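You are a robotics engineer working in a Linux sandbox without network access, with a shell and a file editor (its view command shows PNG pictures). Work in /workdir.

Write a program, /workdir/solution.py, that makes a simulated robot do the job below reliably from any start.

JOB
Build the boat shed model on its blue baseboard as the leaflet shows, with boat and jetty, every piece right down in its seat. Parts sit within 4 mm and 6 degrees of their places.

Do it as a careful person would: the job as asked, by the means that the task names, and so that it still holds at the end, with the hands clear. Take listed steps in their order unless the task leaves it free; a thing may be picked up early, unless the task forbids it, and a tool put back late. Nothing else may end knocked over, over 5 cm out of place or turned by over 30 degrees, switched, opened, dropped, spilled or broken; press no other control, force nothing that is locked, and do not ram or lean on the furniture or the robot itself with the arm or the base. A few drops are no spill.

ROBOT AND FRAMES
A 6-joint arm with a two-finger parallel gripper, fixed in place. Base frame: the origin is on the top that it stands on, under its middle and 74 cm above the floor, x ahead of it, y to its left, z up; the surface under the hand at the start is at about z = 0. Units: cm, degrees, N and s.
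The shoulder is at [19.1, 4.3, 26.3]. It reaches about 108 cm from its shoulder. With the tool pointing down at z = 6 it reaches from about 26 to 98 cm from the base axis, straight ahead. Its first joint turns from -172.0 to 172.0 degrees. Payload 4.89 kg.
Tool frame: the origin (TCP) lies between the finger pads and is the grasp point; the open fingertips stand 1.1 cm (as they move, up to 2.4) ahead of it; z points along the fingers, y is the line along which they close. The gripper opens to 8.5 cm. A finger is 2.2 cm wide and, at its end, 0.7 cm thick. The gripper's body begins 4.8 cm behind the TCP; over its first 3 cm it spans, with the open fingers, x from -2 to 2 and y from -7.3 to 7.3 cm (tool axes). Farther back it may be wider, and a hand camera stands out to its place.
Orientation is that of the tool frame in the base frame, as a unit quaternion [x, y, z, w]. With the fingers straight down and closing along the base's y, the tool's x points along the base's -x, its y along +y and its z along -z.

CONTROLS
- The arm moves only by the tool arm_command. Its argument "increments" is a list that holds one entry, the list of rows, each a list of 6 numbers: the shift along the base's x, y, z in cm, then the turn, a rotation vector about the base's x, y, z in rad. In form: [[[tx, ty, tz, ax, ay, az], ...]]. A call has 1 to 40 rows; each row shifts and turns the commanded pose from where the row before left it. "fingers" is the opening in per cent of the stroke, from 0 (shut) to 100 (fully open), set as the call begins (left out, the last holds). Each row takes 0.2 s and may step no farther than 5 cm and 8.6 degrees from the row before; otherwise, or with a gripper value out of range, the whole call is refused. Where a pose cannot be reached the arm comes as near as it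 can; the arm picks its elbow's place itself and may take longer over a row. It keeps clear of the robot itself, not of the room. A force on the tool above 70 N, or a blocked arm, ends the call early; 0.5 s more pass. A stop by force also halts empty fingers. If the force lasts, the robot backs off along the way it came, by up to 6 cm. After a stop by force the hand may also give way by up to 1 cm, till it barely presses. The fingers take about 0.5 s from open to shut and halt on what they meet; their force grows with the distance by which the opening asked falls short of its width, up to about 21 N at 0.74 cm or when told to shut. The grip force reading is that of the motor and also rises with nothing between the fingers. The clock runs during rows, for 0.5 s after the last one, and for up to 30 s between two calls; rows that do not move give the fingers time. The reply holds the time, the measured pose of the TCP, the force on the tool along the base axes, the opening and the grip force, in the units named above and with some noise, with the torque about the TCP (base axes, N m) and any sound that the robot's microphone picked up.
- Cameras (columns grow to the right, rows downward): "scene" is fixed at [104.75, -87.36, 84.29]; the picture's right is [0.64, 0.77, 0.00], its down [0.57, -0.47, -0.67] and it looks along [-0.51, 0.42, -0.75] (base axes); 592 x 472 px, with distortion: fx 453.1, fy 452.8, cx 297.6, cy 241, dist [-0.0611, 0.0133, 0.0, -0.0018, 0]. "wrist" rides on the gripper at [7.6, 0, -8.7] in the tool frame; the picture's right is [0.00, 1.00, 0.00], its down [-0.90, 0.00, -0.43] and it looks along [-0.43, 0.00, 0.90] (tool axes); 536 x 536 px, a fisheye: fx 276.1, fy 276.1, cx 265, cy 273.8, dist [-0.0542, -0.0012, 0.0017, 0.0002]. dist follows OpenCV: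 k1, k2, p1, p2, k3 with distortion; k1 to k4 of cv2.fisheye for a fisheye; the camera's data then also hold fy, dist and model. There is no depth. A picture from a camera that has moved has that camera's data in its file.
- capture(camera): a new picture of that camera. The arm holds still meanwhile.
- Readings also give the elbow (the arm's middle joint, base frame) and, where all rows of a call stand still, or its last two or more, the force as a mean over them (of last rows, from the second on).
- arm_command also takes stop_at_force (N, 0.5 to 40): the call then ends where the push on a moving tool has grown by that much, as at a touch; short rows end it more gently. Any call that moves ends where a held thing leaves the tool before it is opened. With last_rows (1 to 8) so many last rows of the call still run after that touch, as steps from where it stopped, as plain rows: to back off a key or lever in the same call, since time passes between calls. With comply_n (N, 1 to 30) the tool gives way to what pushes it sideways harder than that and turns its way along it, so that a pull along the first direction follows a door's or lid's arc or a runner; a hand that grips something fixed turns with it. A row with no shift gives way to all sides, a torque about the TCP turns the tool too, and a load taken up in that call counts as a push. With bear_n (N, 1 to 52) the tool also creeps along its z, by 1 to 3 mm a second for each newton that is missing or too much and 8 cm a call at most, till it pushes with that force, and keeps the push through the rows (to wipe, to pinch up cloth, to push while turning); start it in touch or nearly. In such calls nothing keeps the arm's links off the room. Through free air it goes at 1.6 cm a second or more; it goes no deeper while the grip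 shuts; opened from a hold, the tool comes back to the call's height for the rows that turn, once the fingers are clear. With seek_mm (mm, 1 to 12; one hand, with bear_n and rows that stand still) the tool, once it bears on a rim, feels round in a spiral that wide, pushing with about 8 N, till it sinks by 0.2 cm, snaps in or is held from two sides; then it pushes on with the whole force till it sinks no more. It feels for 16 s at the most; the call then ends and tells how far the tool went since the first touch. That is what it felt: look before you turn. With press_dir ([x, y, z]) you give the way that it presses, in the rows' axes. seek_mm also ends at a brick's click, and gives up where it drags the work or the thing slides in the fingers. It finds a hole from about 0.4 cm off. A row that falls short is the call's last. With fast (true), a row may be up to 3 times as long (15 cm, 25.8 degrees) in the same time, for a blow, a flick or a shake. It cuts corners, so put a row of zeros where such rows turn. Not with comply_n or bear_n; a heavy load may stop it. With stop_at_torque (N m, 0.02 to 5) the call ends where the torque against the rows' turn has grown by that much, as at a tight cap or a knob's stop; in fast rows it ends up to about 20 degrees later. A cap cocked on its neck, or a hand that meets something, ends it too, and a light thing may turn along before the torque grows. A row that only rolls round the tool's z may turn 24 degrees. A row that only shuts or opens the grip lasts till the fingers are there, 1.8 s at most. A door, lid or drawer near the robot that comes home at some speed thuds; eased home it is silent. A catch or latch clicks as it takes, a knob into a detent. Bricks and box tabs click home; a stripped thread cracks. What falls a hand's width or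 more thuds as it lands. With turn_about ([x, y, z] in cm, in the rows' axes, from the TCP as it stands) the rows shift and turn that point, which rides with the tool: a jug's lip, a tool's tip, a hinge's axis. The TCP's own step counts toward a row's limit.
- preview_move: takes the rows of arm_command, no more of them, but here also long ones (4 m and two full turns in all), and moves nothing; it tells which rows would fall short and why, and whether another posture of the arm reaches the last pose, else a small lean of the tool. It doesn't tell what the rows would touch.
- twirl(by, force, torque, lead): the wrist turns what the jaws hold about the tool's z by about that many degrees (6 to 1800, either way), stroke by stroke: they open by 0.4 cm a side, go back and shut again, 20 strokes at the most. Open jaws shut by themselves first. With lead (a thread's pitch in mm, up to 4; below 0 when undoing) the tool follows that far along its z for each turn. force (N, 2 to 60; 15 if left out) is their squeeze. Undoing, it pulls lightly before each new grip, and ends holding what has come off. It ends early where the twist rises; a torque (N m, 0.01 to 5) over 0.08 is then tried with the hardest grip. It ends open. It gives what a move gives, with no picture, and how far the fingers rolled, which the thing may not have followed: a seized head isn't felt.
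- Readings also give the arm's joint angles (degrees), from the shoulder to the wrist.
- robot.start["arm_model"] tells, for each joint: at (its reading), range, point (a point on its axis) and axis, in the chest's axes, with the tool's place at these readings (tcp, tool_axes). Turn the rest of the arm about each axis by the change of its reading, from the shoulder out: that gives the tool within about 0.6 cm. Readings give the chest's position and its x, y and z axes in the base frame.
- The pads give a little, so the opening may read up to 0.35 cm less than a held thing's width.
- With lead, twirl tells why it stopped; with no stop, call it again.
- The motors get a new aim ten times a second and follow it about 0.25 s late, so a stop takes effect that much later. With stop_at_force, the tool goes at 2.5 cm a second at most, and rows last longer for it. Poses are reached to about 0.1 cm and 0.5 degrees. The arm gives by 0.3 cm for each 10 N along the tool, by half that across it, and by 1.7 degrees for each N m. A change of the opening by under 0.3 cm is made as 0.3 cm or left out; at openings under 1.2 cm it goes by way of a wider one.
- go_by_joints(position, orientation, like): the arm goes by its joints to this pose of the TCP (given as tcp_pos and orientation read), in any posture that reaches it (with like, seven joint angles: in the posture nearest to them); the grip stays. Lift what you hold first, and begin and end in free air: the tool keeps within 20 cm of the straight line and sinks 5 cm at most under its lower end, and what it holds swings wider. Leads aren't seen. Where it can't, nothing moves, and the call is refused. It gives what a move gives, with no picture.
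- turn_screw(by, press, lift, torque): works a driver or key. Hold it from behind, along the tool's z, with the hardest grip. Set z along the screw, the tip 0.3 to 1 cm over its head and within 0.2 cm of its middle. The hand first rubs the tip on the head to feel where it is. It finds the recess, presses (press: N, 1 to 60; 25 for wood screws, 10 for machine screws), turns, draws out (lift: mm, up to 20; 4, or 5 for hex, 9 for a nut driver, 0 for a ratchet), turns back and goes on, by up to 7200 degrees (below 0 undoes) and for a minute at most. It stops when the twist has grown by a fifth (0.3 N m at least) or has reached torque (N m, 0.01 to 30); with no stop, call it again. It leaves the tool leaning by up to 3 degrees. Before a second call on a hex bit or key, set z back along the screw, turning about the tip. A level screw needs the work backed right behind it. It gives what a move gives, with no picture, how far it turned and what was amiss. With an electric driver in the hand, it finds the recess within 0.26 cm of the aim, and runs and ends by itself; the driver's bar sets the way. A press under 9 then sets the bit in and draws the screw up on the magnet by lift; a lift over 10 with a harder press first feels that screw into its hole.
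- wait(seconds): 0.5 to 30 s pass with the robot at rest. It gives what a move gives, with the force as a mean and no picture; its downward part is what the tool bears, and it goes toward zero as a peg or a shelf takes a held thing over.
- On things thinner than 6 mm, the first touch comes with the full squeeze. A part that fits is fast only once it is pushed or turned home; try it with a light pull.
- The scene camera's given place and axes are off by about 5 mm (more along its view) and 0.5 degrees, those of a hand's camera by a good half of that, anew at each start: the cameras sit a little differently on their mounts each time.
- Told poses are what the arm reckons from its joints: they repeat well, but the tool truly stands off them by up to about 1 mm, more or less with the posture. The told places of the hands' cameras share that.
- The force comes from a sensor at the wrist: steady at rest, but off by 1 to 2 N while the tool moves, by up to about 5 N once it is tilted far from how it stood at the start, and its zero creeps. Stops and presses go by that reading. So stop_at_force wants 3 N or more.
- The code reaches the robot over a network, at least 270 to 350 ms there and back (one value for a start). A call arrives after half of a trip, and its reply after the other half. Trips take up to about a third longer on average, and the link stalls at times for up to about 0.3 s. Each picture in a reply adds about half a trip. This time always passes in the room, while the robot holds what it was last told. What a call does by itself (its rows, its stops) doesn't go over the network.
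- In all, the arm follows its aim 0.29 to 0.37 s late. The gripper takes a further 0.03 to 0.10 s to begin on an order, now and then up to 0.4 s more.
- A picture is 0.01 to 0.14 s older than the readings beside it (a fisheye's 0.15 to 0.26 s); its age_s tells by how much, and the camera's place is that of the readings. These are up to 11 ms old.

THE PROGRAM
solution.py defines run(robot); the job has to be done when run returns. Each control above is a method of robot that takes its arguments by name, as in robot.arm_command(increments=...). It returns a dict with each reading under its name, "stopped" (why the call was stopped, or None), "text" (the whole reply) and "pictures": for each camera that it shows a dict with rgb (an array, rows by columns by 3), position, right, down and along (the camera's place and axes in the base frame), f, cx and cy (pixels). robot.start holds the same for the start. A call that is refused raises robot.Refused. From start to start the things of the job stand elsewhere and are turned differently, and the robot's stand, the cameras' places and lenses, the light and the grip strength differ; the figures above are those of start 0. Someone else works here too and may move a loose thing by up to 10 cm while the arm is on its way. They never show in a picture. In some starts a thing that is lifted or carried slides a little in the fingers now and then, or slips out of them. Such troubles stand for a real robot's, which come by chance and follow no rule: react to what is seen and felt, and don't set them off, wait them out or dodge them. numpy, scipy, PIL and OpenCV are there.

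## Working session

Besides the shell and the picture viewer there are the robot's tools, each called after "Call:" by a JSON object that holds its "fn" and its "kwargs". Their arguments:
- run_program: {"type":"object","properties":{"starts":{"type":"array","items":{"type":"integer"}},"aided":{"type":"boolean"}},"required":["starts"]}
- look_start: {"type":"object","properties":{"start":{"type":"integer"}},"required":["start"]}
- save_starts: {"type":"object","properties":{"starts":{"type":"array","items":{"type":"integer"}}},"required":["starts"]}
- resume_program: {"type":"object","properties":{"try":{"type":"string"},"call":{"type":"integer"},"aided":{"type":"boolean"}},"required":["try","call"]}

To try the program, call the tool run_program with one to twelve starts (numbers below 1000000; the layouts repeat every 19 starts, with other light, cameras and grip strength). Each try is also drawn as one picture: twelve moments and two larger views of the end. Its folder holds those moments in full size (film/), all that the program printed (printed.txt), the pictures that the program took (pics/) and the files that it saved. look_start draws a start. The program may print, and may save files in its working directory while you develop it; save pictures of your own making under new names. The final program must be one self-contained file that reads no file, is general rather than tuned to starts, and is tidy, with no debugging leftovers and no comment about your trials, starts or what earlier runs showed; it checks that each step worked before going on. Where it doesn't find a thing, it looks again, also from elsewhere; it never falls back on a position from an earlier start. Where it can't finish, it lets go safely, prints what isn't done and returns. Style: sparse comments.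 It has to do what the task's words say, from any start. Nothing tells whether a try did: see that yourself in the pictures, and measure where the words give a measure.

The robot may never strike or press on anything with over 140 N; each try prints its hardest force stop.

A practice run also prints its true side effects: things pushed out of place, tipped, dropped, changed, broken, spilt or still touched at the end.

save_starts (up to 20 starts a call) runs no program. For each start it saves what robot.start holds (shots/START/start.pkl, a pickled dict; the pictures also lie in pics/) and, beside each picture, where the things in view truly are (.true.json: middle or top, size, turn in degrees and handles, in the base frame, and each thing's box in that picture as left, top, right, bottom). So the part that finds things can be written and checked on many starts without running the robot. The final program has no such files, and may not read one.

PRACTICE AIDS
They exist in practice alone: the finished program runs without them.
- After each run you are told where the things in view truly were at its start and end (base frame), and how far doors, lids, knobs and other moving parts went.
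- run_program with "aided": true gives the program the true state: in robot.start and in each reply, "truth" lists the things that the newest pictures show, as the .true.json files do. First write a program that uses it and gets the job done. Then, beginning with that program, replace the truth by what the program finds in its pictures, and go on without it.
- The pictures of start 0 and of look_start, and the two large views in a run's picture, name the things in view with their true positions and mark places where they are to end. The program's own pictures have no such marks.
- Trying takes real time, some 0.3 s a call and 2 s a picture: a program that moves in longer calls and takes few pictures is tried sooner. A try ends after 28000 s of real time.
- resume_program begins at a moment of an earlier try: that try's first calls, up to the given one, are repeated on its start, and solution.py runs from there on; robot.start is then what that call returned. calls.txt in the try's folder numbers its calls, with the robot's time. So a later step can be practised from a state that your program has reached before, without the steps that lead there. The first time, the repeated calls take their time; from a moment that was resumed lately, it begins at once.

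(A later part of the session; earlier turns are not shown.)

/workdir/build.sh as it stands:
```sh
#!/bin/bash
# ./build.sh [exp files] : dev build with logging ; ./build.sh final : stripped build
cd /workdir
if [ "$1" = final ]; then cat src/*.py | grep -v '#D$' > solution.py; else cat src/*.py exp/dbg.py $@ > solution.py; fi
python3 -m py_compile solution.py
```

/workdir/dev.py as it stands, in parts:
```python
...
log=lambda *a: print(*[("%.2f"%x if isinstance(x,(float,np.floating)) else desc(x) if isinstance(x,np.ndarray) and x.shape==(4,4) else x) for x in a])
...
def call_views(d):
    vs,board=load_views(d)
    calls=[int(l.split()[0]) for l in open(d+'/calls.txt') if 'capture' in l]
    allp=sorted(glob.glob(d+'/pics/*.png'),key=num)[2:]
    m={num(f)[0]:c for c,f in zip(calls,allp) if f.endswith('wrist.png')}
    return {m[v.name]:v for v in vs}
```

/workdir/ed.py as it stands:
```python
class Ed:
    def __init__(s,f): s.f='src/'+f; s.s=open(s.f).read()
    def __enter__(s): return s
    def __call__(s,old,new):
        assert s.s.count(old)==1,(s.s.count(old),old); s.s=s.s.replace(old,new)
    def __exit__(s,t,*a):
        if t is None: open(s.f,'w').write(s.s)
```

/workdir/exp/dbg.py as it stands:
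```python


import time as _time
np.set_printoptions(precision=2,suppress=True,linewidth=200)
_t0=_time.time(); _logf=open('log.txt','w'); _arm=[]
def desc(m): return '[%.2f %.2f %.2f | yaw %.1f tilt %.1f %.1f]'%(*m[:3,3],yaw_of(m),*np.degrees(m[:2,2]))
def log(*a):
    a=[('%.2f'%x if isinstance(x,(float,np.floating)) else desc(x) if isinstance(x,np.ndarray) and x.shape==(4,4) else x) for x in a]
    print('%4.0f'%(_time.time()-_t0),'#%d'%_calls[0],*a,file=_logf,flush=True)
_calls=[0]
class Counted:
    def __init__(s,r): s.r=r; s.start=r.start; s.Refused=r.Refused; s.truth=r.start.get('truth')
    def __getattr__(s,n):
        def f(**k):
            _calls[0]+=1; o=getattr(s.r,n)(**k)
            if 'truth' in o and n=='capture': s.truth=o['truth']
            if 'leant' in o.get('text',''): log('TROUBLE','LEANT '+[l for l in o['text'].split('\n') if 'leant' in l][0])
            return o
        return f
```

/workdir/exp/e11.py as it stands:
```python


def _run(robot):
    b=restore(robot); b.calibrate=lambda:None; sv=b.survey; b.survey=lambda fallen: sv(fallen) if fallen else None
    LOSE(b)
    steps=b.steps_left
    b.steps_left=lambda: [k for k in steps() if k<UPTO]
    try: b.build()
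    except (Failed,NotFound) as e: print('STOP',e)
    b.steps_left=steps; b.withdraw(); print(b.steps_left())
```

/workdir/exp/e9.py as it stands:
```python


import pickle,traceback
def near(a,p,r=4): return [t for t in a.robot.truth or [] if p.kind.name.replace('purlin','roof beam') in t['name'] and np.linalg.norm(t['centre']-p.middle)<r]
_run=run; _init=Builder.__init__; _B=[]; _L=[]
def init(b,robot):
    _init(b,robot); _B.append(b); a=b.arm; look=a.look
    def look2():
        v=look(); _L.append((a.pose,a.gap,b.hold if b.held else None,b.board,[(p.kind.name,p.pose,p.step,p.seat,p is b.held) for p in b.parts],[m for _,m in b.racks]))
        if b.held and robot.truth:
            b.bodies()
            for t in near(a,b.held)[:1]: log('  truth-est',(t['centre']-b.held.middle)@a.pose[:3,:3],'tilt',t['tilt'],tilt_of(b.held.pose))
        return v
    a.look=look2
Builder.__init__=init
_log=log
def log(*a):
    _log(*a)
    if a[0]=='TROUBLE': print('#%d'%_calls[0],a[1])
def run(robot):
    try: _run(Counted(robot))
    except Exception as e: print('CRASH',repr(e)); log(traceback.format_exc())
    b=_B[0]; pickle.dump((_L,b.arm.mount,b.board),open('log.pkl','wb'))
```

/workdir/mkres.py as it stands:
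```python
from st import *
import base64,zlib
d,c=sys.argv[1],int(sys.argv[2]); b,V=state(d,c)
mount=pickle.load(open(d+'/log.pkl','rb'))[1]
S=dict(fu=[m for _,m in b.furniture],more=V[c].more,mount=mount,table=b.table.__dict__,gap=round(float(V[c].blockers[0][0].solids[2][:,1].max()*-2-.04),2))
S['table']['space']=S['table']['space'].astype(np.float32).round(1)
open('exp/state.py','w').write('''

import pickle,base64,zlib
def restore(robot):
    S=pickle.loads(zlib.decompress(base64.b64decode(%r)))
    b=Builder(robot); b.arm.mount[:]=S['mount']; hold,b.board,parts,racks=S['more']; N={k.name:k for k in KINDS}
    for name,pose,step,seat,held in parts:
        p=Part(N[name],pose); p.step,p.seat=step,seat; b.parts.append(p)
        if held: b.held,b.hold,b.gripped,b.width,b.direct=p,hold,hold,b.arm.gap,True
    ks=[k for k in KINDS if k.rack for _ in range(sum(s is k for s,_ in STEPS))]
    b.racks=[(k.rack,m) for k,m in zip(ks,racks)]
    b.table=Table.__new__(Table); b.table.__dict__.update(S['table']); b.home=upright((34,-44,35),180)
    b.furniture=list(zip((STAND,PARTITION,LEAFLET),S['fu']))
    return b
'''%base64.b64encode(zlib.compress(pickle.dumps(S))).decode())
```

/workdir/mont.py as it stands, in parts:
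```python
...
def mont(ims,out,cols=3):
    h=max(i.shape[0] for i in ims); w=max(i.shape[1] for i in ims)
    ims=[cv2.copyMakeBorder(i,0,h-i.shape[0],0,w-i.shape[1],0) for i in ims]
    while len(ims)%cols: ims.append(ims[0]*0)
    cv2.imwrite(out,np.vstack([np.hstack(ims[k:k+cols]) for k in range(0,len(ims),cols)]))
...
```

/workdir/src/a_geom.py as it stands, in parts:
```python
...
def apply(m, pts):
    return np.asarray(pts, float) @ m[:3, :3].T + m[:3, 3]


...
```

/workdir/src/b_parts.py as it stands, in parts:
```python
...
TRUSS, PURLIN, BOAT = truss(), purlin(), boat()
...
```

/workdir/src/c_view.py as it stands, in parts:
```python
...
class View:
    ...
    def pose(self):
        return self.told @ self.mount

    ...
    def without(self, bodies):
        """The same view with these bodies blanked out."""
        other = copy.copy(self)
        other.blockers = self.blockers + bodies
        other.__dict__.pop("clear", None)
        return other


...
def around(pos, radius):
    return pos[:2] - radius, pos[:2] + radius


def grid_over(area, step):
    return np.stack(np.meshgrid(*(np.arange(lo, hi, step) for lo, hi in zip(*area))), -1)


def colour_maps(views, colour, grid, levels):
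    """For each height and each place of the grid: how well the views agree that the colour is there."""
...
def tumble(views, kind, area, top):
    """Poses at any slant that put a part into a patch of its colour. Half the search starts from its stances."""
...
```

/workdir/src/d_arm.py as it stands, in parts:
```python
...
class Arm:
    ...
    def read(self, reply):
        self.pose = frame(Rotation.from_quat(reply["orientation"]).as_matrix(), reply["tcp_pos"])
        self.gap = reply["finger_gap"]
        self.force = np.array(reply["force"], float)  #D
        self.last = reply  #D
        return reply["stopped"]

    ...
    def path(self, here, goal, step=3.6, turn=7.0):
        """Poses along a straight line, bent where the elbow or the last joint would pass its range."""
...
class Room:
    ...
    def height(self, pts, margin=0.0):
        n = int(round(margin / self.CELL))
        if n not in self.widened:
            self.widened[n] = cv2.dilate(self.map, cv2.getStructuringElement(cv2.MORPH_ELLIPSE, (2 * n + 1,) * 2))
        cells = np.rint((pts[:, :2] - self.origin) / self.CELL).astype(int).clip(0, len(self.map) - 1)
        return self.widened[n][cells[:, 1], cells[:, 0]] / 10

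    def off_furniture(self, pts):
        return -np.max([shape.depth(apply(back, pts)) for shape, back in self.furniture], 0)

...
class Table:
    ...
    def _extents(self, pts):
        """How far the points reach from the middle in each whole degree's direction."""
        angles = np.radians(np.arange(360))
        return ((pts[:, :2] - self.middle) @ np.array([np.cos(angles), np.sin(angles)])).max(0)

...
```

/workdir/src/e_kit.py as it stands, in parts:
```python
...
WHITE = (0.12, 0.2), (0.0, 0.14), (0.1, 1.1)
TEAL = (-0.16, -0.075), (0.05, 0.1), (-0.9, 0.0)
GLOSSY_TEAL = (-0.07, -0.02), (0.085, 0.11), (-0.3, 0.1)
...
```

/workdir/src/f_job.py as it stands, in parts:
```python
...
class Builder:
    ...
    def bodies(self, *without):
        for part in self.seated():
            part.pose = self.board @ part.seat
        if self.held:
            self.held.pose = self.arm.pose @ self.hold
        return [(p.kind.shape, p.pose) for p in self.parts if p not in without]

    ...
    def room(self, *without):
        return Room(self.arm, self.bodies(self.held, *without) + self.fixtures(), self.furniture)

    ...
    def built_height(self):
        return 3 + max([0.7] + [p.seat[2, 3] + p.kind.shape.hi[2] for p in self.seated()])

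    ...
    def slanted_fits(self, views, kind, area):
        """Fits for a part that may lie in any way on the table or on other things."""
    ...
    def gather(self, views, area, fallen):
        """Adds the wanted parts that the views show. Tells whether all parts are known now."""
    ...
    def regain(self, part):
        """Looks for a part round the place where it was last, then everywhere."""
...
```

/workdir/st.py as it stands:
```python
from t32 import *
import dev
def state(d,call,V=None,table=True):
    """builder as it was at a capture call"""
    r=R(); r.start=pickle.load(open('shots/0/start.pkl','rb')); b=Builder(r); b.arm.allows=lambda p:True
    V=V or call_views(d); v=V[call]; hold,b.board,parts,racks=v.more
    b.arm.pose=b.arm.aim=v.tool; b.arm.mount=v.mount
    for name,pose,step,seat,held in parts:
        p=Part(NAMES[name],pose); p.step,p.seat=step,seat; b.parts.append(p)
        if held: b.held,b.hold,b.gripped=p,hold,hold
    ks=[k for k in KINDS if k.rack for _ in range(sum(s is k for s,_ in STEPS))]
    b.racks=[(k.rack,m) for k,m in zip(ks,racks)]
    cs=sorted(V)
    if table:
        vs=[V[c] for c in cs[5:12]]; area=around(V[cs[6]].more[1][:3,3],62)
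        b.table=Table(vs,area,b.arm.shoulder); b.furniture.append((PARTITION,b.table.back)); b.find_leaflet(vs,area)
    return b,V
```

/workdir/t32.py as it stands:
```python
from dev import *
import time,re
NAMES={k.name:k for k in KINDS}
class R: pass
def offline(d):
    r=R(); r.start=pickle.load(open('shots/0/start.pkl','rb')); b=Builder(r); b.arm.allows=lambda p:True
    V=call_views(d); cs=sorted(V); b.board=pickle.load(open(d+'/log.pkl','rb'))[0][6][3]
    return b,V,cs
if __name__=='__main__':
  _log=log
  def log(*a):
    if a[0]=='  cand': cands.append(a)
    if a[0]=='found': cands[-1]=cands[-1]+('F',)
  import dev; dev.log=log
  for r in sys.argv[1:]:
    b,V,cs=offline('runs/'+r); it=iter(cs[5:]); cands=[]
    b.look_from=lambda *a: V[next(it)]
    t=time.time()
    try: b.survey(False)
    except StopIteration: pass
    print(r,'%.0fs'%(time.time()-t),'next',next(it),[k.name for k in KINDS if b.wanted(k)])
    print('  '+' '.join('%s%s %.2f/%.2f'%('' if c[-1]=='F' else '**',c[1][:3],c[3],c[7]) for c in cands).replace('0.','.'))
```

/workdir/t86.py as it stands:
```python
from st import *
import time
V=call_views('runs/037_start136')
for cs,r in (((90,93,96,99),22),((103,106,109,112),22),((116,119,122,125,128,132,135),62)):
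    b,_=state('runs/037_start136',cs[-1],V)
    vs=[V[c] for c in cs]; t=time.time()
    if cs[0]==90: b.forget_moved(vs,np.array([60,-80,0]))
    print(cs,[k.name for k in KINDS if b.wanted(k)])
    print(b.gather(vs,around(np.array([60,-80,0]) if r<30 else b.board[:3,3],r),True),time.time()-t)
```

```bash
cd /workdir; cat lg.sh; cat > t87.py <<'E'
from st import *
import time
V=call_views('runs/037_start136'); ims=[]
for cs in ((116,119,122,125,128,132,135),(138,141,144,147,150,153,157),(170,174,178,182,185)):
    b,_=state('runs/037_start136',cs[-1],V,table=cs[0]==116) if cs[0]==116 else (b,0)
    vs=[V[c].without(b.bodies()) for c in cs]; area=around(b.board[:3,3],62)
    g=grid_over(area,0.4)
    m=np.dstack([colour_maps(vs,c,g,[z])[0] for c,z in ((TEAL,2.2),(GLOSSY_TEAL,2.2),(WHITE,1.5))])
    ims.append(cv2.resize((m.clip(0,1)**.7*255).astype(np.uint8),None,fx=2,fy=2))
    ps=list(itertools.islice(tumble(vs,rowing_boat,area,16),30))
    print([apply(p,BOAT.middle).round().tolist() for p in ps])
mont(ims,'tmp/o.png',3)
E
OMP_NUM_THREADS=1 python3 t87.py | cut -c1-700
```

```text
#!/bin/bash
# compact log: lg.sh run from to
grep -a '^ *[0-9]* #' $1/log.txt | grep -av 'cand\|found\|stopped stopped in row [0-9]*: the force on the tool changed' | awk -v a=${2:-0} -v b=${3:-99999} '{n=substr($2,2)+0; if(n>=a&&n<=b){$1="";print}}' | sed 's/; the commanded.*//; s/time_s.*//' | cut -c1-${4:-130}
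leaflet pos [  1.098 -45.799   0.037] yaw -152.15 tilt [0.01 0.02] 0.98 244
[[4.0, -54.0, 7.0], [4.0, -53.0, 7.0], [4.0, -54.0, 7.0], [-1.0, -55.0, 10.0], [1.0, -53.0, 7.0], [-0.0, -53.0, 10.0], [5.0, -60.0, 9.0], [0.0, -54.0, 11.0], [2.0, -53.0, 6.0], [0.0, -53.0, 8.0], [4.0, -60.0, 8.0], [3.0, -56.0, 7.0], [1.0, -52.0, 6.0], [3.0, -54.0, 6.0], [-1.0, -55.0, 9.0], [2.0, -56.0, 6.0], [-1.0, -53.0, 9.0], [0.0, -52.0, 7.0], [2.0, -54.0, 4.0], [3.0, -53.0, 4.0], [-2.0, -55.0, 10.0], [4.0, -60.0, 8.0], [1.0, -54.0, 4.0], [3.0, -61.0, 7.0], [21.0, -3.0, 14.0], [21.0, -2.0, 14.0], [0.0, -53.0, 8.0], [2.0, -54.0, 12.0], [-0.0, -55.0, 4.0], [21.0, -3.0, 13.0]]
[[19.0, -107.0, 14.0], [17.0, -107.0, 14.0], [17.0, -107.0, 13.0], [20.0, -108.0, 13.0], [19.0, -108.0, 13.0], [16.0, -107.0, 13.0], [17.0, -107.0, 14.0], [18.0, -107.0, 13.0], [17.0, -107.0, 13.0], [16.0, -108.0, 12.0], [16.0, -105.0, 12.0], [16.0, -105.0, 10.0], [18.0, -108.0, 13.0], [16.0, -108.0, 11.0], [17.0, -108.0, 12.0], [16.0, -107.0, 11.0], [17.0, -108.0, 12.0], [16.0, -105.0, 12.0], [17.0, -108.0, 12.0], [15.0, -108.0, 11.0], [18.0, -108.0, 10.0], [15.0, -106.0, 12.0], [15.0, -106.0, 10.0], [15.0, -106.0, 11.0], [17.0, -108.0, 11.0], [12.0, -101.0, 10.0], [15.0, -109.0, 11.0], [11.0, -100.0, 10.0], [17.0, -108.0, 11.0], [11.0, -100.0, 11.0]]
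[[8.0, -99.0, 15.0], [7.0, -98.0, 15.0], [6.0, -98.0, 15.0], [7.0, -98.0, 14.0], [8.0, -100.0, 15.0], [5.0, -99.0, 15.0], [6.0, -100.0, 15.0], [8.0, -100.0, 14.0], [6.0, -99.0, 14.0], [5.0, -100.0, 15.0], [8.0, -99.0, 14.0], [6.0, -101.0, 15.0], [6.0, -99.0, 15.0], [8.0, -101.0, 15.0], [6.0, -98.0, 14.0], [5.0, -102.0, 15.0], [6.0, -101.0, 14.0], [8.0, -100.0, 13.0], [6.0, -101.0, 14.0], [5.0, -102.0, 15.0], [7.0, -102.0, 14.0], [8.0, -99.0, 13.0], [8.0, -101.0, 13.0], [5.0, -102.0, 14.0], [5.0, -99.0, 14.0], [7.0, -99.0, 13.0], [5.0, -100.0, 14.0], [4.0, -101.0, 15.0], [8.0, -99.0, 13.0], [9.0, -101.0, 13.0]]
```

View /workdir/tmp/o.png

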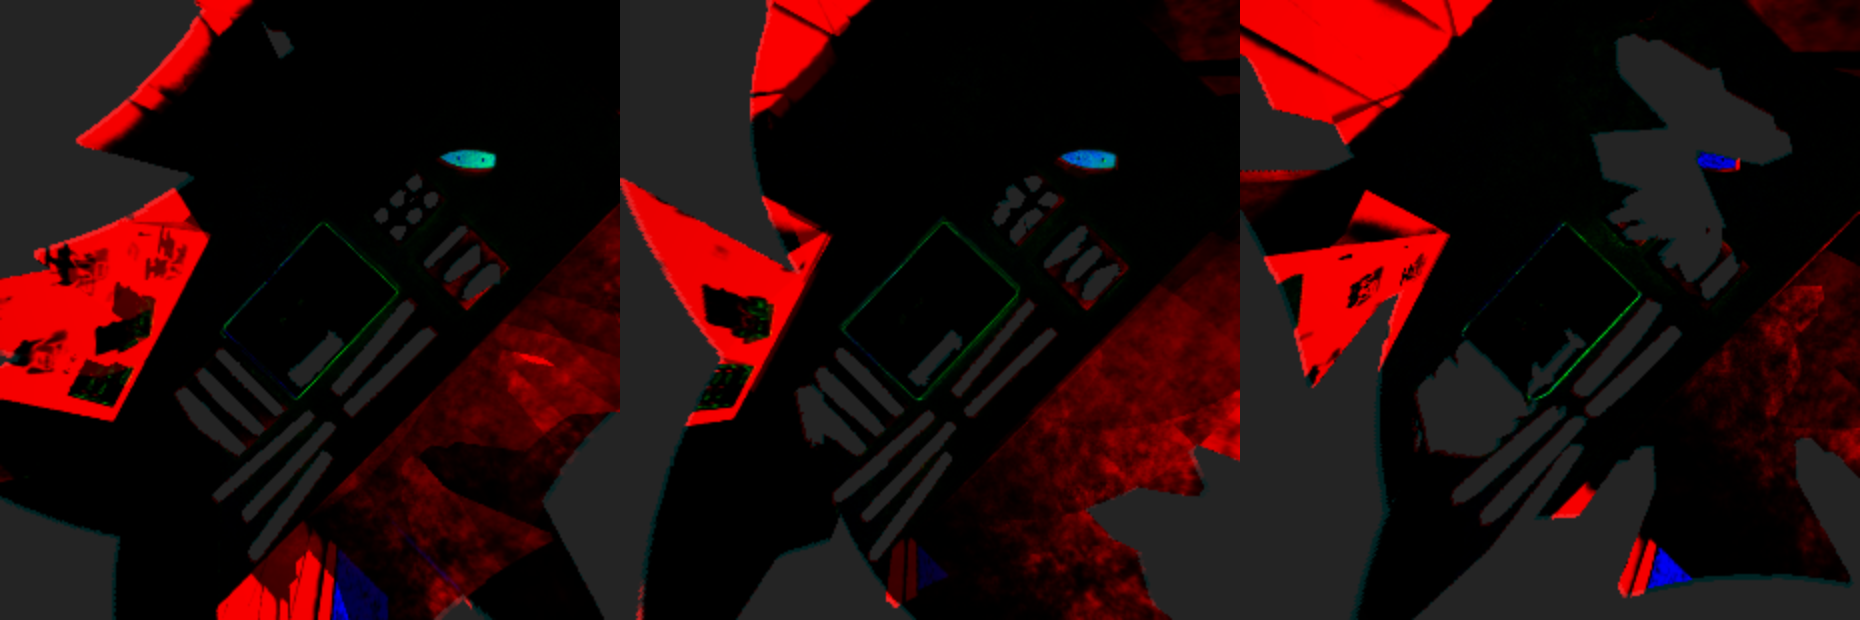

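```bash
cd /workdir; python3 - <<'E'
from ed import Ed
with Ed('c_view.py') as r:
    r('''def tumble(views, kind, area, top):
    """Poses at any slant that put a part into a patch of its colour. Half the search starts from its stances."""
    colour, step = kind.colour + kind.underside, max(0.3, (area[1] - area[0]).max() / 250)
    volume = np.pad(colour_maps(views, colour, grid_over(area, step), np.arange(0, top, step)).T, 1)
    origin, rng = np.r_[area[0], 0] - step, np.random.default_rng(0)
    seeds = np.argwhere(volume > 0.35) * step + origin
''','''def tumble(views, kind, area, top, supported):
    """Poses at any slant that put a part into a patch of its colour. Half the search starts from its stances."""
    colour, step = kind.colour + kind.underside, max(0.3, (area[1] - area[0]).max() / 250)
    volume = np.pad(colour_maps(views, colour, grid_over(area, step), np.arange(0, top, step)).T, 1)
    origin, rng = np.r_[area[0], 0] - step, np.random.default_rng(0)
    seeds = np.argwhere(volume > 0.35) * step + origin
    seeds = seeds[supported(seeds)]
''')
with Ed('f_job.py') as r:
    r('''        def suggested(blanked):
            poses = tumble([view.without(blanked) for view in views], kind, area, self.built_height() + 10)
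''','''        def supported(pts):
            low = pts[:, 2] < room.height(pts, 1) + 3.5
            low[low] = self.table.holds(pts[low]) & (room.off_furniture(pts[low]) > 0)
            return low

        def suggested(blanked):
            poses = tumble([view.without(blanked) for view in views], kind, area, self.built_height() + 10, supported)
''')
    r("and self.table.holds(pushed)):","and self.table.holds(pushed).all()):")
with Ed('d_arm.py') as r:
    r('''        self.extents = self._extents(grid[patches == 1 + np.bincount(patches.ravel())[1:].argmax()])
''','''        self.extents = self._reaches(grid[patches == 1 + np.bincount(patches.ravel())[1:].argmax()]).max(0)
''')
    r('''    def _extents(self, pts):
        """How far the points reach from the middle in each whole degree's direction."""
        angles = np.radians(np.arange(360))
        return ((pts[:, :2] - self.middle) @ np.array([np.cos(angles), np.sin(angles)])).max(0)

    def holds(self, pts):
        return (self._extents(pts) < self.extents).all()
''','''    def _reaches(self, pts):
        """How far each point lies from the middle in each whole degree's direction."""
        angles = np.radians(np.arange(360))
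        return np.float32(pts[:, :2] - self.middle) @ np.float32([np.cos(angles), np.sin(angles)])

    def holds(self, pts, overhang=0):
        return (self._reaches(pts) < self.extents + overhang).all(1)
''')
with Ed('f_job.py') as r:
    r("self.table.holds(pts[low]) &","self.table.holds(pts[low], 3) &")
E
./build.sh exp/e9.py; OMP_NUM_THREADS=1 python3 t86.py | cut -c1-170 | grep -v leaflet; sed -n 1,205p src/a_geom.py | grep -n "def depth" -A8
```

```text
  cand post pos [ 49.131 -71.679   0.417] yaw 43.67 tilt [-0.03 -0.02] 0.77 516 [0.801 0.814] 0.93 1.28
forgot post pos [ 52.419 -75.024   0.423] yaw 44.01 tilt [0.06 0.02] 0.16
  cand post pos [ 55.789 -71.611   0.435] yaw 44.42 tilt [0.26 0.  ] 0.89 605 [0.956 0.849] 0.97 1.48
  cand post pos [ 52.488 -68.305   0.423] yaw 43.98 tilt [0.14 0.08] 0.76 487 [0.864 0.704] 0.97 1.27
(90, 93, 96, 99) ['post', 'boat']
  cand post pos [ 52.644 -75.079   0.538] yaw -135.30 tilt [-9.29  8.58] 0.85 577 [0.911 0.835] 0.94 1.42
found post pos [ 52.644 -75.079   0.538] yaw -135.30 tilt [-9.29  8.58] 0.85 None
  cand boat pos [ 62.755 -79.762   2.272] yaw -176.14 tilt [-0.57  0.18] 0.90 952 [0.916 0.893] 0.75 1.50
found boat pos [ 62.755 -79.762   2.272] yaw -176.14 tilt [-0.57  0.18] 0.90 None
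True 24.46133041381836
(103, 106, 109, 112) ['boat']
  cand boat pos [ 62.77  -79.785   2.219] yaw -176.05 tilt [-0.65  0.78] 0.89 968 [0.943 0.871] 0.76 1.48
found boat pos [ 62.77  -79.785   2.219] yaw -176.05 tilt [-0.65  0.78] 0.89 None
True 17.628970861434937
(116, 119, 122, 125, 128, 132, 135) ['boat']
False 13.200930833816528
193:    def depth(self, pts):
194-        return -(pts @ self.planes[..., :3].transpose(0, 2, 1) + self.planes[:, None, :, 3]).max(2).min(0)
195-
196-    def hides(self, pts, eye, grow):
197-        """Which of the points lie behind this shape, grown by a margin, as seen from the eye."""
198-        normals, offsets = self.planes[..., :3], self.planes[..., 3] - grow
199-        start = (normals @ eye + offsets)[:, None]
200-        slope = (pts - eye) @ normals.transpose(0, 2, 1)
201-        slope[np.abs(slope) < 1e-9] = 1e-9
```

```bash
cd /workdir; cat > t87.py <<'E'
from st import *
import time,dev
V=call_views('runs/037_start136'); ims=[]
tu=dev.tumble
import sys
g=Builder.slanted_fits.__globals__; tu=g['tumble']
def tum(*a):
    ps=list(tu(*a)); print(len(ps),[apply(p,BOAT.middle).round().tolist() for p in ps[:25]]); return iter(ps)
g['tumble']=tum
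for cs in ((116,119,122,125,128,132,135),(138,141,144,147,150,153,157)):
    b,_=state('runs/037_start136',cs[-1],V) if cs[0]==116 else (b,0)
    fs=b.slanted_fits([V[c] for c in cs],rowing_boat,around(b.board[:3,3],62))
    print([(f.pose[:3,3].round(),round(f.score,2)) for f in fs])
E
OMP_NUM_THREADS=1 python3 t87.py | cut -c1-600
```

```text
leaflet pos [  1.098 -45.799   0.037] yaw -152.15 tilt [0.01 0.02] 0.98 244
90 [[4.0, -54.0, 7.0], [1.0, -52.0, 7.0], [3.0, -54.0, 6.0], [0.0, -52.0, 7.0], [1.0, -54.0, 4.0], [0.0, -52.0, 6.0], [-0.0, -55.0, 4.0], [0.0, -63.0, 4.0], [21.0, -1.0, 12.0], [21.0, -2.0, 12.0], [21.0, -1.0, 12.0], [20.0, 1.0, 12.0], [20.0, 1.0, 10.0], [20.0, 1.0, 11.0], [20.0, 1.0, 10.0], [20.0, 1.0, 10.0], [-8.0, -31.0, 12.0], [20.0, 1.0, 10.0], [-8.0, -31.0, 12.0], [-10.0, -32.0, 11.0], [20.0, 3.0, 9.0], [-11.0, -32.0, 11.0], [-9.0, -32.0, 12.0], [-11.0, -31.0, 11.0], [-11.0, -32.0, 10.0]]
95 [[4.0, -54.0, 6.0], [2.0, -53.0, 6.0], [1.0, -52.0, 8.0], [1.0, -52.0, 7.0], [3.0, -54.0, 4.0], [0.0, -53.0, 7.0], [1.0, -54.0, 4.0], [7.0, -63.0, 6.0], [1.0, -55.0, 4.0], [8.0, -63.0, 5.0], [21.0, -2.0, 12.0], [21.0, -2.0, 12.0], [21.0, -2.0, 12.0], [21.0, 0.0, 11.0], [20.0, 0.0, 10.0], [20.0, 2.0, 10.0], [21.0, 0.0, 10.0], [-8.0, -31.0, 12.0], [-8.0, -32.0, 13.0], [-10.0, -32.0, 11.0], [20.0, 3.0, 10.0], [-11.0, -32.0, 12.0], [-9.0, -31.0, 11.0], [-10.0, -32.0, 10.0], [-11.0, -32.0, 11.0]]
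[(array([-18., -52.,   2.]), 0.0), (array([-18., -52.,   2.]), 0.0), (array([-19., -52.,   2.]), 0.0), (array([-18., -50.,   2.]), 0.0), (array([-18., -50.,   2.]), 0.0), (array([-19., -50.,   2.]), 0.0)]
100 [[6.0, -52.0, 6.0], [7.0, -51.0, 8.0], [6.0, -51.0, 5.0], [7.0, -51.0, 6.0], [6.0, -51.0, 6.0], [6.0, -51.0, 7.0], [5.0, -52.0, 4.0], [5.0, -51.0, 5.0], [4.0, -52.0, 4.0], [4.0, -52.0, 4.0], [5.0, -52.0, 6.0], [4.0, -51.0, 4.0], [6.0, -52.0, 7.0], [4.0, -51.0, 7.0], [5.0, -52.0, 6.0], [5.0, -51.0, 7.0], [3.0, -51.0, 7.0], [3.0, -52.0, 4.0], [4.0, -51.0, 6.0], [3.0, -51.0, 8.0], [3.0, -52.0, 7.0], [1.0, -52.0, 4.0], [1.0, -53.0, 3.0], [2.0, -52.0, 5.0], [2.0, -52.0, 8.0]]
103 [[7.0, -51.0, 7.0], [5.0, -51.0, 5.0], [6.0, -52.0, 5.0], [6.0, -52.0, 6.0], [6.0, -51.0, 7.0], [5.0, -51.0, 5.0], [5.0, -51.0, 5.0], [4.0, -52.0, 4.0], [5.0, -51.0, 7.0], [6.0, -52.0, 6.0], [4.0, -53.0, 4.0], [6.0, -51.0, 8.0], [4.0, -52.0, 5.0], [4.0, -52.0, 5.0], [3.0, -52.0, 4.0], [4.0, -52.0, 7.0], [3.0, -52.0, 4.0], [3.0, -51.0, 7.0], [3.0, -53.0, 3.0], [2.0, -53.0, 3.0], [3.0, -52.0, 5.0], [2.0, -52.0, 4.0], [2.0, -51.0, 8.0], [3.0, -52.0, 8.0], [2.0, -52.0, 4.0]]
[(array([  7., -50.,   6.]), np.float64(0.23))]
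```

```bash
cd /workdir; python3 - <<'E'
from ed import Ed
with Ed('c_view.py') as r:
    r('''    origin, rng = np.r_[area[0], 0] - step, np.random.default_rng(0)
    seeds = np.argwhere(volume > 0.35) * step + origin
''','''    # Wide stretches of the colour are walls or floor.
    volume *= np.clip(1.5 - 2.5 * ndimage.uniform_filter(volume, int(9 / step)), 0, 1)
    origin, rng = np.r_[area[0], 0] - step, np.random.default_rng(0)
    seeds = np.argwhere(volume > 0.35) * step + origin
''')
E
./build.sh exp/e9.py; OMP_NUM_THREADS=1 python3 t87.py | cut -c1-400
```

```text
leaflet pos [  1.098 -45.799   0.037] yaw -152.15 tilt [0.01 0.02] 0.98 244
14 [[63.0, -80.0, 2.0], [-5.0, -29.0, 6.0], [-4.0, -29.0, 8.0], [65.0, -80.0, 2.0], [-7.0, -29.0, 4.0], [62.0, -80.0, 2.0], [65.0, -80.0, 2.0], [63.0, -79.0, 3.0], [65.0, -80.0, 2.0], [-4.0, -82.0, 7.0], [64.0, -79.0, 4.0], [63.0, -79.0, 5.0], [63.0, -79.0, 6.0], [63.0, -79.0, 4.0]]
19 [[-5.0, -29.0, 7.0], [-7.0, -29.0, 5.0], [-3.0, -28.0, 9.0], [-7.0, -29.0, 4.0], [-8.0, -29.0, 3.0], [63.0, -80.0, 2.0], [65.0, -80.0, 2.0], [63.0, -80.0, 3.0], [-9.0, -29.0, 3.0], [65.0, -80.0, 2.0], [65.0, -80.0, 2.0], [62.0, -80.0, 2.0], [63.0, -79.0, 4.0], [-9.0, -29.0, 3.0], [-1.0, -84.0, 6.0], [64.0, -79.0, 5.0], [64.0, -80.0, 4.0], [64.0, -79.0, 5.0], [64.0, -80.0, 2.0]]
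[(array([ 63., -80.,   2.]), np.float64(0.9)), (array([ 63., -80.,   2.]), np.float64(0.91)), (array([ 63., -80.,   2.]), np.float64(0.9)), (array([ 63., -80.,   2.]), np.float64(0.9)), (array([ 63., -80.,   2.]), np.float64(0.9)), (array([ 63., -80.,   2.]), np.float64(0.9)), (array([ 63., -80.,   2.]), np.float64(0.9)), (array([ 63., -80.,   2.]), np.float64(0.9)), (array([ 63., -80.,   2.]), np
26 [[-10.0, -29.0, 3.0], [-7.0, -30.0, 5.0], [-12.0, -29.0, 2.0], [-9.0, -29.0, 3.0], [-10.0, -30.0, 4.0], [-10.0, -30.0, 5.0], [-11.0, -29.0, 3.0], [-9.0, -29.0, 4.0], [-8.0, -30.0, 4.0], [-6.0, -31.0, 7.0], [-7.0, -30.0, 5.0], [-7.0, -31.0, 7.0], [-5.0, -31.0, 7.0], [16.0, -61.0, 9.0], [-5.0, -31.0, 8.0], [4.0, -72.0, 6.0], [4.0, -71.0, 5.0], [4.0, -72.0, 6.0], [16.0, -61.0, 11.0], [2.0, -70.0, 
26 [[-11.0, -29.0, 3.0], [-13.0, -28.0, 2.0], [-8.0, -30.0, 4.0], [-10.0, -29.0, 3.0], [-9.0, -30.0, 4.0], [-8.0, -30.0, 5.0], [-11.0, -29.0, 3.0], [-13.0, -28.0, 2.0], [-8.0, -30.0, 4.0], [-11.0, -29.0, 3.0], [-6.0, -31.0, 7.0], [-7.0, -30.0, 5.0], [-7.0, -30.0, 5.0], [15.0, -61.0, 9.0], [17.0, -60.0, 11.0], [5.0, -72.0, 7.0], [4.0, -72.0, 5.0], [15.0, -61.0, 10.0], [3.0, -71.0, 5.0], [2.0, -70.0
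[]
```

```bash
cd /workdir; cat > t88.py <<'E'
# regression of regain(): replays the first look_around after each loss and tells what is found
from st import *
import glob,re,time
g=Builder.slanted_fits.__globals__; g['log']=lambda *a:None
part,n=int(sys.argv[1]),int(sys.argv[2])
ds=sorted(glob.glob('runs/03[1-7]_*')+glob.glob('runs/02[5-9]_*')+glob.glob('runs/030_*'))
for d in ds[part::n]:
    if not os.path.exists(d+'/log.pkl'): continue
    L=open(d+'/log.txt',errors='ignore').read()
    ev=re.findall(r'#(\d+) TROUBLE the ([a-z ]+?) (slipped|is not where|is not down|was missed)',L)
    ev=[e for e in ev if e[1]!='baseboard'][:3]
    if not ev: continue
    try: V=call_views(d)
    except Exception as e: print(d,'skip'); continue
    if 'calib' not in L: continue
    for c,name,_ in ev:
        cs=[k for k in sorted(V) if k>int(c)][:4]
        if len(cs)<4: continue
        b,_=state(d,cs[-1],V); vs=[V[k] for k in cs]; mid=np.mean([v.tool[:3,3] for v in vs],0)
        was=[m for m in re.findall(r'#%d found ([a-z ]+) (\[.*?\]) ([\d.]+)'%cs[-1],L)]
        k=len(b.parts); b.gather(vs,around(mid,22),True)
        print(d[5:],c,name,'| was',[(a,p[:20],s) for a,p,s in was],'| now',[(p.kind.name,p.pose[:3,3].round(2).tolist()) for p in b.parts[k:]],flush=True)
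E
sed -i 's/^import glob,re,time/import glob,re,time,os/' t88.py; (OMP_NUM_THREADS=1 timeout 570 python3 t88.py 0 2 > tmp/r0.txt 2>&1 & OMP_NUM_THREADS=1 timeout 570 python3 t88.py 1 2 > tmp/r1.txt 2>&1; wait); cat tmp/r0.txt tmp/r1.txt | grep -v "^leaflet" | sed "s/'//g" | cut -c1-190
```

```text
029_start100 246 post | was [(post, [38.62 -63.43 0.11 |, 0.74)] | now [(post, [38.62, -63.43, 0.11])]
029_start100 396 beam | was [(beam, [49.66 -41.39 0.06 |, 0.95)] | now [(beam, [49.66, -41.39, 0.06])]
029_start100 462 beam | was [(beam, [47.22 -40.06 0.95 |, 0.99)] | now [(beam, [47.22, -40.06, 0.95])]
029_start102 509 purlin | was [(purlin, [32.15 -19.04 0.16 |, 0.80)] | now [(purlin, [32.17, -19.0, 0.18])]
029_start94 588 purlin | was [(purlin, [27.60 -20.90 0.18 |, 0.66)] | now [(purlin, [27.6, -20.91, 0.18])]
029_start98 247 post | was [(post, [45.62 -68.50 3.06 |, 0.78)] | now [(post, [45.62, -68.5, 3.03])]
runs/030_start95 skip
031_start109 496 purlin | was [(purlin, [24.58 -15.54 0.64 |, 0.90)] | now [(purlin, [24.59, -15.54, 0.63])]
031_start115 420 purlin | was [(purlin, [45.51 -36.51 0.17 |, 0.89)] | now [(purlin, [45.51, -36.5, 0.17])]
032_start94 152 door wall | was [(door wall, [58.64 -62.17 0.44 |, 0.67)] | now [(door wall, [58.64, -62.18, 0.45])]
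032_start94 353 post | was [(post, [55.99 -71.40 0.54 |, 0.81)] | now [(post, [55.98, -71.41, 0.55])]
032_start94 458 beam | was [(beam, [54.65 -40.31 -0.02 , 0.96)] | now [(beam, [54.62, -40.34, -0.02])]
034_start118 479 purlin | was [(purlin, [25.23 -14.04 0.11 |, 0.93)] | now [(purlin, [25.23, -14.04, 0.11])]
034_start126 334 beam | was [(beam, [28.10 -81.63 -0.05 , 0.96)] | now [(beam, [28.1, -81.63, -0.05])]
034_start126 435 beam | was [(beam, [23.73 -81.50 -0.05 , 0.97)] | now [(beam, [23.73, -81.5, -0.05])]
035_start125 49 jetty | was [] | now []
035_start125 123 jetty | was [(jetty, [20.97 -66.63 6.47 |, 0.80)] | now [(jetty, [20.97, -66.63, 6.47])]
035_start125 139 jetty | was [(jetty, [20.98 -66.64 6.48 |, 0.80)] | now [(jetty, [20.98, -66.64, 6.48])]
035_start130 86 beam | was [(beam, [41.68 -33.06 -0.02 , 0.93)] | now [(beam, [41.67, -33.06, -0.02])]
037_start136 87 boat | was [(post, [52.64 -75.08 0.54 |, 0.85)] | now [(boat, [62.75, -79.76, 2.27])]
037_start138 85 beam | was [(beam, [43.62 -33.94 -0.03 , 0.94)] | now [(beam, [43.62, -33.94, -0.03])]
037_start146 110 boat | was [(boat, [29.18 -66.85 -0.01 , 0.97)] | now [(boat, [29.18, -66.85, -0.01])]
037_start146 476 purlin | was [(purlin, [32.81 -22.30 0.12 |, 0.90)] | now [(purlin, [32.81, -22.3, 0.12])]
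runs/028_start74 skip
029_start103 286 beam | was [(beam, [52.11 -41.44 -0.02 , 0.92)] | now [(beam, [52.11, -41.44, -0.02])]
029_start95 119 door wall | was [(door wall, [40.05 -60.27 1.85 |, 0.82)] | now [(door wall, [40.05, -60.27, 1.85])]
029_start95 243 post | was [(post, [46.04 -68.22 0.56 |, 0.87)] | now [(post, [46.04, -68.22, 0.56])]
029_start95 342 post | was [(post, [55.87 -71.53 1.01 |, 0.88)] | now [(post, [55.87, -71.53, 1.01])]
029_start99 64 jetty | was [(jetty, [80.64 -68.71 0.01 |, 0.66)] | now [(jetty, [80.63, -68.7, 0.03])]
029_start99 80 jetty | was [(jetty, [80.64 -68.74 -0.01 , 0.66)] | now [(jetty, [80.63, -68.74, -0.0])]
031_start104 471 purlin | was [(purlin, [27.99 -25.48 0.15 |, 0.69)] | now [(purlin, [27.99, -25.48, 0.15])]
031_start106 526 purlin | was [(purlin, [30.43 -15.13 0.10 |, 0.96)] | now [(purlin, [30.43, -15.14, 0.1])]
031_start106 565 purlin | was [(purlin, [30.86 -15.57 0.10 |, 0.96)] | now [(purlin, [30.86, -15.57, 0.1])]
031_start108 506 purlin | was [(purlin, [21.78 -18.80 0.10 |, 0.69)] | now [(purlin, [21.78, -18.8, 0.1])]
031_start112 64 jetty | was [(jetty, [33.93 -41.89 3.03 |, 0.73)] | now [(jetty, [33.93, -41.9, 3.03])]
031_start112 457 truss | was [(truss, [12.08 -29.22 0.88 |, 0.80)] | now [(truss, [12.08, -29.22, 0.88])]
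031_start114 510 purlin | was [(purlin, [29.22 -16.89 0.06 |, 0.96)] | now [(purlin, [29.22, -16.89, 0.06])]
032_start97 301 post | was [(post, [29.89 -44.03 3.08 |, 0.79)] | now [(post, [29.89, -44.03, 3.09])]
034_start123 304 beam | was [(beam, [52.09 -41.46 -0.08 , 0.92)] | now [(beam, [52.09, -41.46, -0.08])]
034_start123 375 beam | was [(beam, [23.82 -69.82 -0.04 , 0.97)] | now [(beam, [23.82, -69.82, -0.04])]
034_start123 614 purlin | was [(purlin, [32.44 -14.41 0.08 |, 0.91)] | now [(purlin, [32.44, -14.41, 0.08])]
034_start125 362 beam | was [(beam, [46.11 -35.69 -0.03 , 0.98)] | now [(beam, [46.11, -35.69, -0.03])]
034_start125 387 post | was [(post, [34.57 -61.91 0.33 |, 0.85)] | now [(post, [34.57, -61.9, 0.33])]
034_start127 463 purlin | was [(purlin, [28.37 -18.47 0.11 |, 0.86)] | now [(purlin, [28.37, -18.47, 0.11])]
034_start127 669 purlin | was [(purlin, [20.79 -62.15 0.12 |, 0.83)] | now [(purlin, [20.79, -62.15, 0.12])]
035_start120 42 jetty | was [(jetty, [66.60 -75.55 0.03 |, 0.77)] | now [(jetty, [66.6, -75.54, 0.03])]
035_start126 381 beam | was [(beam, [20.76 -86.81 -0.08 , 0.97)] | now [(beam, [20.76, -86.81, -0.08])]
035_start126 642 purlin | was [(purlin, [27.13 -17.00 0.04 |, 0.96)] | now [(purlin, [27.14, -16.99, 0.04])]
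035_start126 756 beam | was [(beam, [20.74 -86.80 -0.10 , 0.95)] | now [(beam, [20.74, -86.8, -0.1])]
035_start129 42 jetty | was [(jetty, [78.02 -61.37 0.01 |, 0.75)] | now [(jetty, [78.02, -61.37, 0.01])]
035_start131 46 jetty | was [(jetty, [71.57 -85.29 3.88 |, 0.91)] | now [(jetty, [71.57, -85.29, 3.88])]
035_start133 494 purlin | was [(purlin, [27.69 -21.48 0.09 |, 0.69)] | now [(purlin, [27.69, -21.48, 0.09])]
037_start126 319 beam | was [(beam, [46.65 -34.93 -0.09 , 0.97)] | now [(beam, [46.65, -34.93, -0.09])]
037_start141 448 purlin | was [(purlin, [24.19 -69.20 0.11 |, 0.70)] | now [(purlin, [24.19, -69.19, 0.11])]
037_start141 487 purlin | was [(purlin, [25.46 -67.84 0.69 |, 0.88)] | now [(purlin, [25.46, -67.84, 0.69])]
037_start143 505 purlin | was [(purlin, [23.08 -21.72 0.11 |, 0.90)] | now [(purlin, [23.08, -21.72, 0.11])]
037_start145 444 purlin | was [(purlin, [30.08 -18.09 0.10 |, 0.89)] | now [(purlin, [30.08, -18.09, 0.1])]
```

```bash
cd /workdir; OMP_NUM_THREADS=1 python3 mkres.py runs/037_start136 85; cat > exp/p.py <<'E'
UPTO=7
def LOSE(b):
    b.width=3.8
E
./build.sh exp/state.py exp/e9.py exp/e11.py exp/p.py; sed -n 85,89p runs/037_start136/calls.txt
```

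```text
leaflet pos [  1.098 -45.799   0.037] yaw -152.15 tilt [0.01 0.02] 0.98 244
85 193.8 s capture
86 194.9 s preview_move
87 197.4 s arm_command
88 197.7 s preview_move
89 202.5 s arm_command
```

Call:
{"fn": "resume_program", "kwargs": {"try": "037_start136", "call": 87, "aided": true}}

```text
start 136: the program ran to its end; ended at 736 s after 225 calls; force stops 0; side effects: none; picture: runs/038_start136/film.png
truly, at the start (base frame, cm): boat shed baseboard middle [31.8, -49.3, 1.9], turned 133.0 degrees; model post middle [52.5, -75.0, 6.2], turned 135.0 degrees; model post middle [49.2, -71.7, 6.2], turned 135.0 degrees; model post middle [45.9, -68.4, 6.2], turned 135.0 degrees; model post middle [55.9, -71.6, 6.2], turned 135.0 degrees; model post middle [52.6, -68.3, 6.2], turned 135.0 degrees; model post middle [49.3, -65.0, 6.2], turned 135.0 degrees; model window wall middle [65.8, -55.2, 4.7], turned 135.0 degrees; model window wall middle [62.2, -58.7, 4.7], turned 135.0 degrees; model door wall middle [58.7, -62.2, 4.7], turned 135.0 degrees; model rowing boat middle [60.8, -81.5, 1.2], turned -171.0 degrees; model jetty middle [79.0, -71.5, 1.9], turned 0.0 degrees; model wall beam middle [44.5, -41.9, 0.6], turned 130.0 degrees; model wall beam middle [47.9, -37.0, 0.6], turned 136.0 degrees; model roof truss middle [19.4, -35.0, 3.8], turned 135.0 degrees; model roof truss middle [15.6, -31.1, 3.8], turned 135.0 degrees
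truly, at the end (base frame, cm): boat shed baseboard middle [31.8, -49.3, 1.9], turned 133.0 degrees; model post middle [32.4, -62.4, 6.8], turned 134.0 degrees; model post middle [49.2, -71.7, 6.2], turned 135.0 degrees; model post middle [45.9, -68.4, 6.2], turned 135.0 degrees; model post middle [55.9, -71.6, 6.2], turned 135.0 degrees; model post middle [52.6, -68.3, 6.2], turned 135.0 degrees; model post middle [25.6, -55.1, 6.8], turned 134.0 degrees; model window wall middle [22.1, -51.5, 6.0], turned 133.0 degrees; model window wall middle [29.0, -58.8, 6.0], turned 133.0 degrees; model door wall middle [36.8, -58.3, 6.0], turned 43.0 degrees; model rowing boat middle [27.6, -48.5, 4.2], turned 133.0 degrees; model jetty middle [32.9, -39.7, 2.9], turned -47.0 degrees; model wall beam middle [44.5, -41.9, 0.6], turned 130.0 degrees; model wall beam middle [47.9, -37.0, 0.6], turned 136.0 degrees; model roof truss middle [19.4, -35.0, 3.8], turned 135.0 degrees; model roof truss middle [15.6, -31.1, 3.8], turned 135.0 degrees
#0 the boat slipped out of the fingers
[7, 8, 9, 10, 11, 12, 13, 14, 15, 16, 17, 18]
```

```bash
cd /workdir; ./lg.sh runs/038_start136 0 130 150 | grep -i "plan\|staged\|refit\|TROUBLE\|sits\|measured" | cut -c1-150 | head -40
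```

```text
 #0 TROUBLE the boat slipped out of the fingers
 #25 sits jetty [-0.01 -0.00 0.02 | yaw 0.1 tilt -0.2 0.6] 0.76 981 0.04
 #26 plan boat (array([0., 1., 0.]), array([0. , 0. , 1.2]), -30, 180, 0.9, np.float64(3.47), 2) 5.90 False
 #29 refit boat [-0.02 -0.01 -0.01 | yaw -0.0 tilt -0.5 0.2] 0.85 217 [0.86 0.79 0.94 0.84 0.88 0.7 ]
 #34 measured [ 0.12 0. -0.08 -0.1 0.23 0.49] 0.84 191
 #34 measured [ 0.12 0. -0.08 -0.09 0.23 0.49] 0.85 191
 #37 measured [-0.01 0. 0. -0.05 -0.04 -0.03] 0.87 191
 #39 staged [0.00 -0.00 -0.03 | yaw -0.5 tilt -0.1 0.0] [23.20 -70.28 2.31 | yaw 60.0 tilt 0.2 -0.1] stopped in row 19: the force on the tool changed 
 #42 plan boat (array([0., 1., 0.]), array([-1. , 0. , 1.2]), -45, 0, 0.65, np.float64(3.19), 1) 5.90 False
 #45 refit boat [-0.07 -0.00 0.01 | yaw -0.8 tilt 0.2 -0.3] 0.89 204 [0.95 0.85 0.99 0.88 0.98 0.86]
 #50 measured [ 0.04 0.03 -0.01 -0.76 -0.83 0.24] 0.95 104
 #50 measured [ 0.04 0.03 -0.01 -0.78 -0.82 0.24] 0.95 105
 #53 measured [-0.01 -0.01 -0. -0.01 0.31 2.02] 0.99 100
 #55 staged [0.01 0.02 -0.03 | yaw -0.3 tilt 0.2 -0.2] [18.63 -64.79 5.95 | yaw 30.1 tilt 28.6 -49.6] stopped in row 18: the force on the tool changed
 #58 plan boat ((-2.2, 0, 1.7), 0, 40, 6, 0) 6.00 False
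 #61 refit boat [0.04 0.12 0.04 | yaw -0.1 tilt 0.1 -1.5] 0.85 319 [0.84 0.85 0.81 0.83 0.77 0.9 ]
 #66 measured [ 0.06 -0.02 0.01 -0.28 0.05 4.25] 0.74 285
 #66 measured [ 0.06 -0.02 0.01 -0.28 0.05 4.27] 0.74 285
 #69 measured [-0. 0. 0. 0.08 -0.01 -0.01] 0.81 286
 #71 staged [-0.03 0.02 -0.00 | yaw 0.1 tilt -0.0 0.0] [23.21 -70.29 0.00 | yaw 60.0 tilt 0.0 0.0] stopped in row 18: the force on the tool changed by
 #74 plan boat ((-0.9, 0, 1.7), 0, 0, 0, 0) 6.00 True
 #77 refit boat [-0.05 0.05 0.08 | yaw 0.0 tilt 0.1 -0.0] 1.00 261 [1. 1. 1. 1. 1. 1.]
 #96 sits boat [0.03 -0.01 0.07 | yaw -0.2 tilt 0.2 -0.0] 0.99 261 0.08
 #97 plan door wall ((0, 0, 6.0), 0, 0, 0.0, 0.0) 2.80 True
 #100 refit door wall [-0.06 -0.01 0.00 | yaw 0.2 tilt -0.1 0.0] 0.93 185 [1. 0.91 1. 0.89 1. 0.98]
 #118 sits door wall [0.00 -0.01 0.04 | yaw 0.3 tilt -0.2 -0.1] 0.89 185 0.05
 #119 plan window wall ((0, 0, 6.0), 0, 0, 0.0, 0.0) 2.80 True
 #122 refit window wall [-0.03 -0.06 0.01 | yaw 0.2 tilt -0.1 0.0] 0.85 221 [1. 0.79 1. 0.79 1. 0.78]
```

View /workdir/runs/038_start136/film.png

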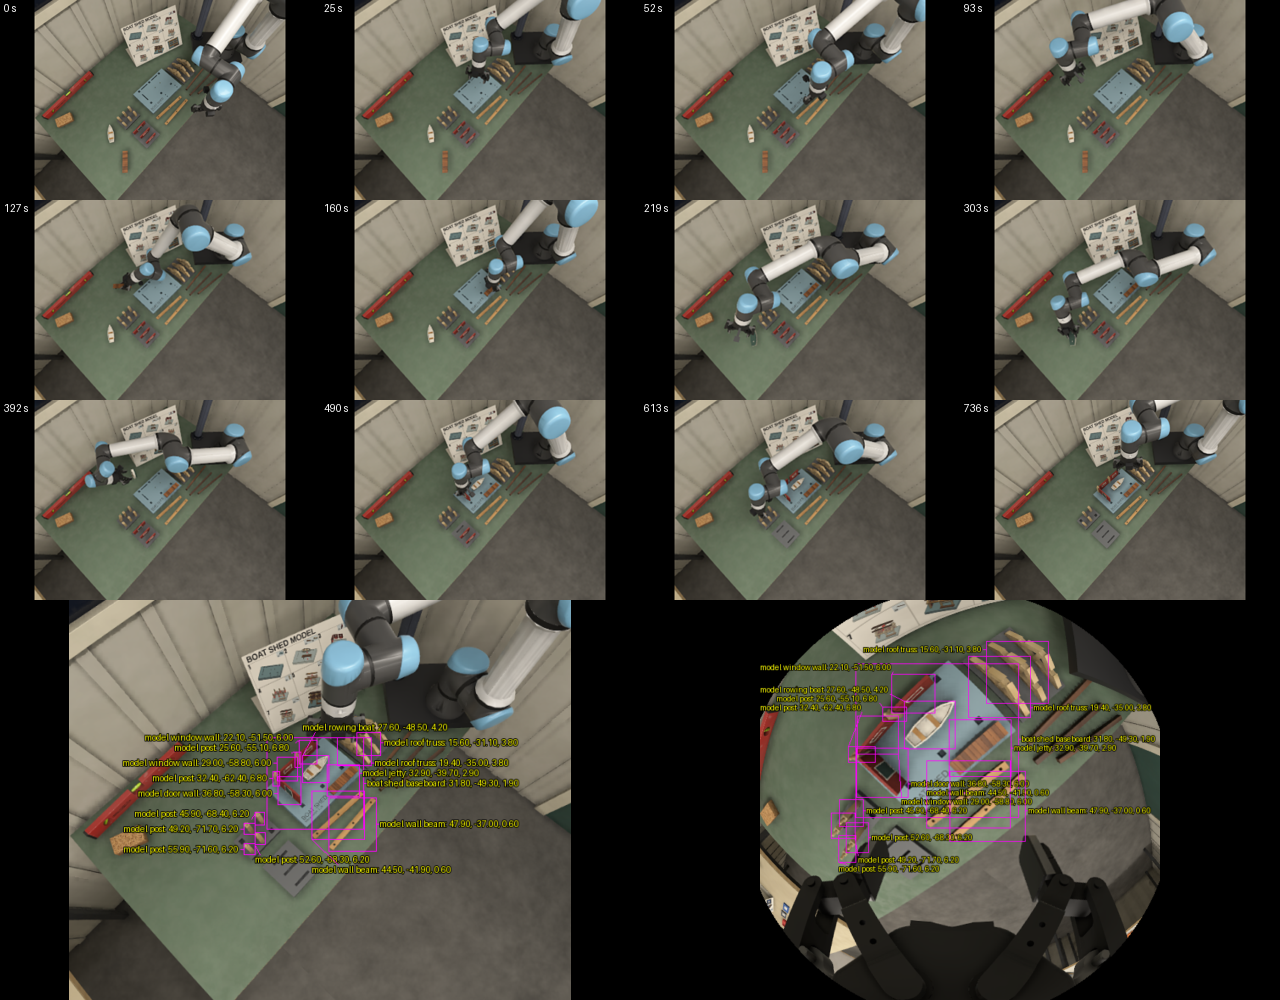

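```bash
cd /workdir; rm -rf src_bak9; cp -r src src_bak9; ./build.sh final; python3 chk.py; wc -l solution.py; grep -n "log(\|#D\|print(" solution.py; head -22 solution.py; awk 'length>120' solution.py | wc -l
```

```text
unused def run
1929 lines
[]
1928 solution.py
356:        log = np.log(cv2.GaussianBlur(self.img, (0, 0), 0.6) + 4)
1920:        print(f"Stopped: {failure}.")
1924:        print("Not in place:", ", ".join(f"{name} ({n})" for name, n in left.items()))
1926:        print("All parts are placed, but the finished model could not be checked.")
1928:        print("The boat shed is built.")
import collections
import contextlib
import copy
import functools
import itertools

import cv2
import numpy as np
from scipy import ndimage
from scipy.spatial import ConvexHull, cKDTree
from scipy.spatial.distance import cdist
from scipy.spatial.transform import Rotation

EX, EY, EZ = np.eye(3)


# ---------------------------------------------------------------- frames

def frame(rot=None, pos=(0, 0, 0)):
    m = np.eye(4)
    if rot is not None:
        m[:3, :3] = rot
0
```

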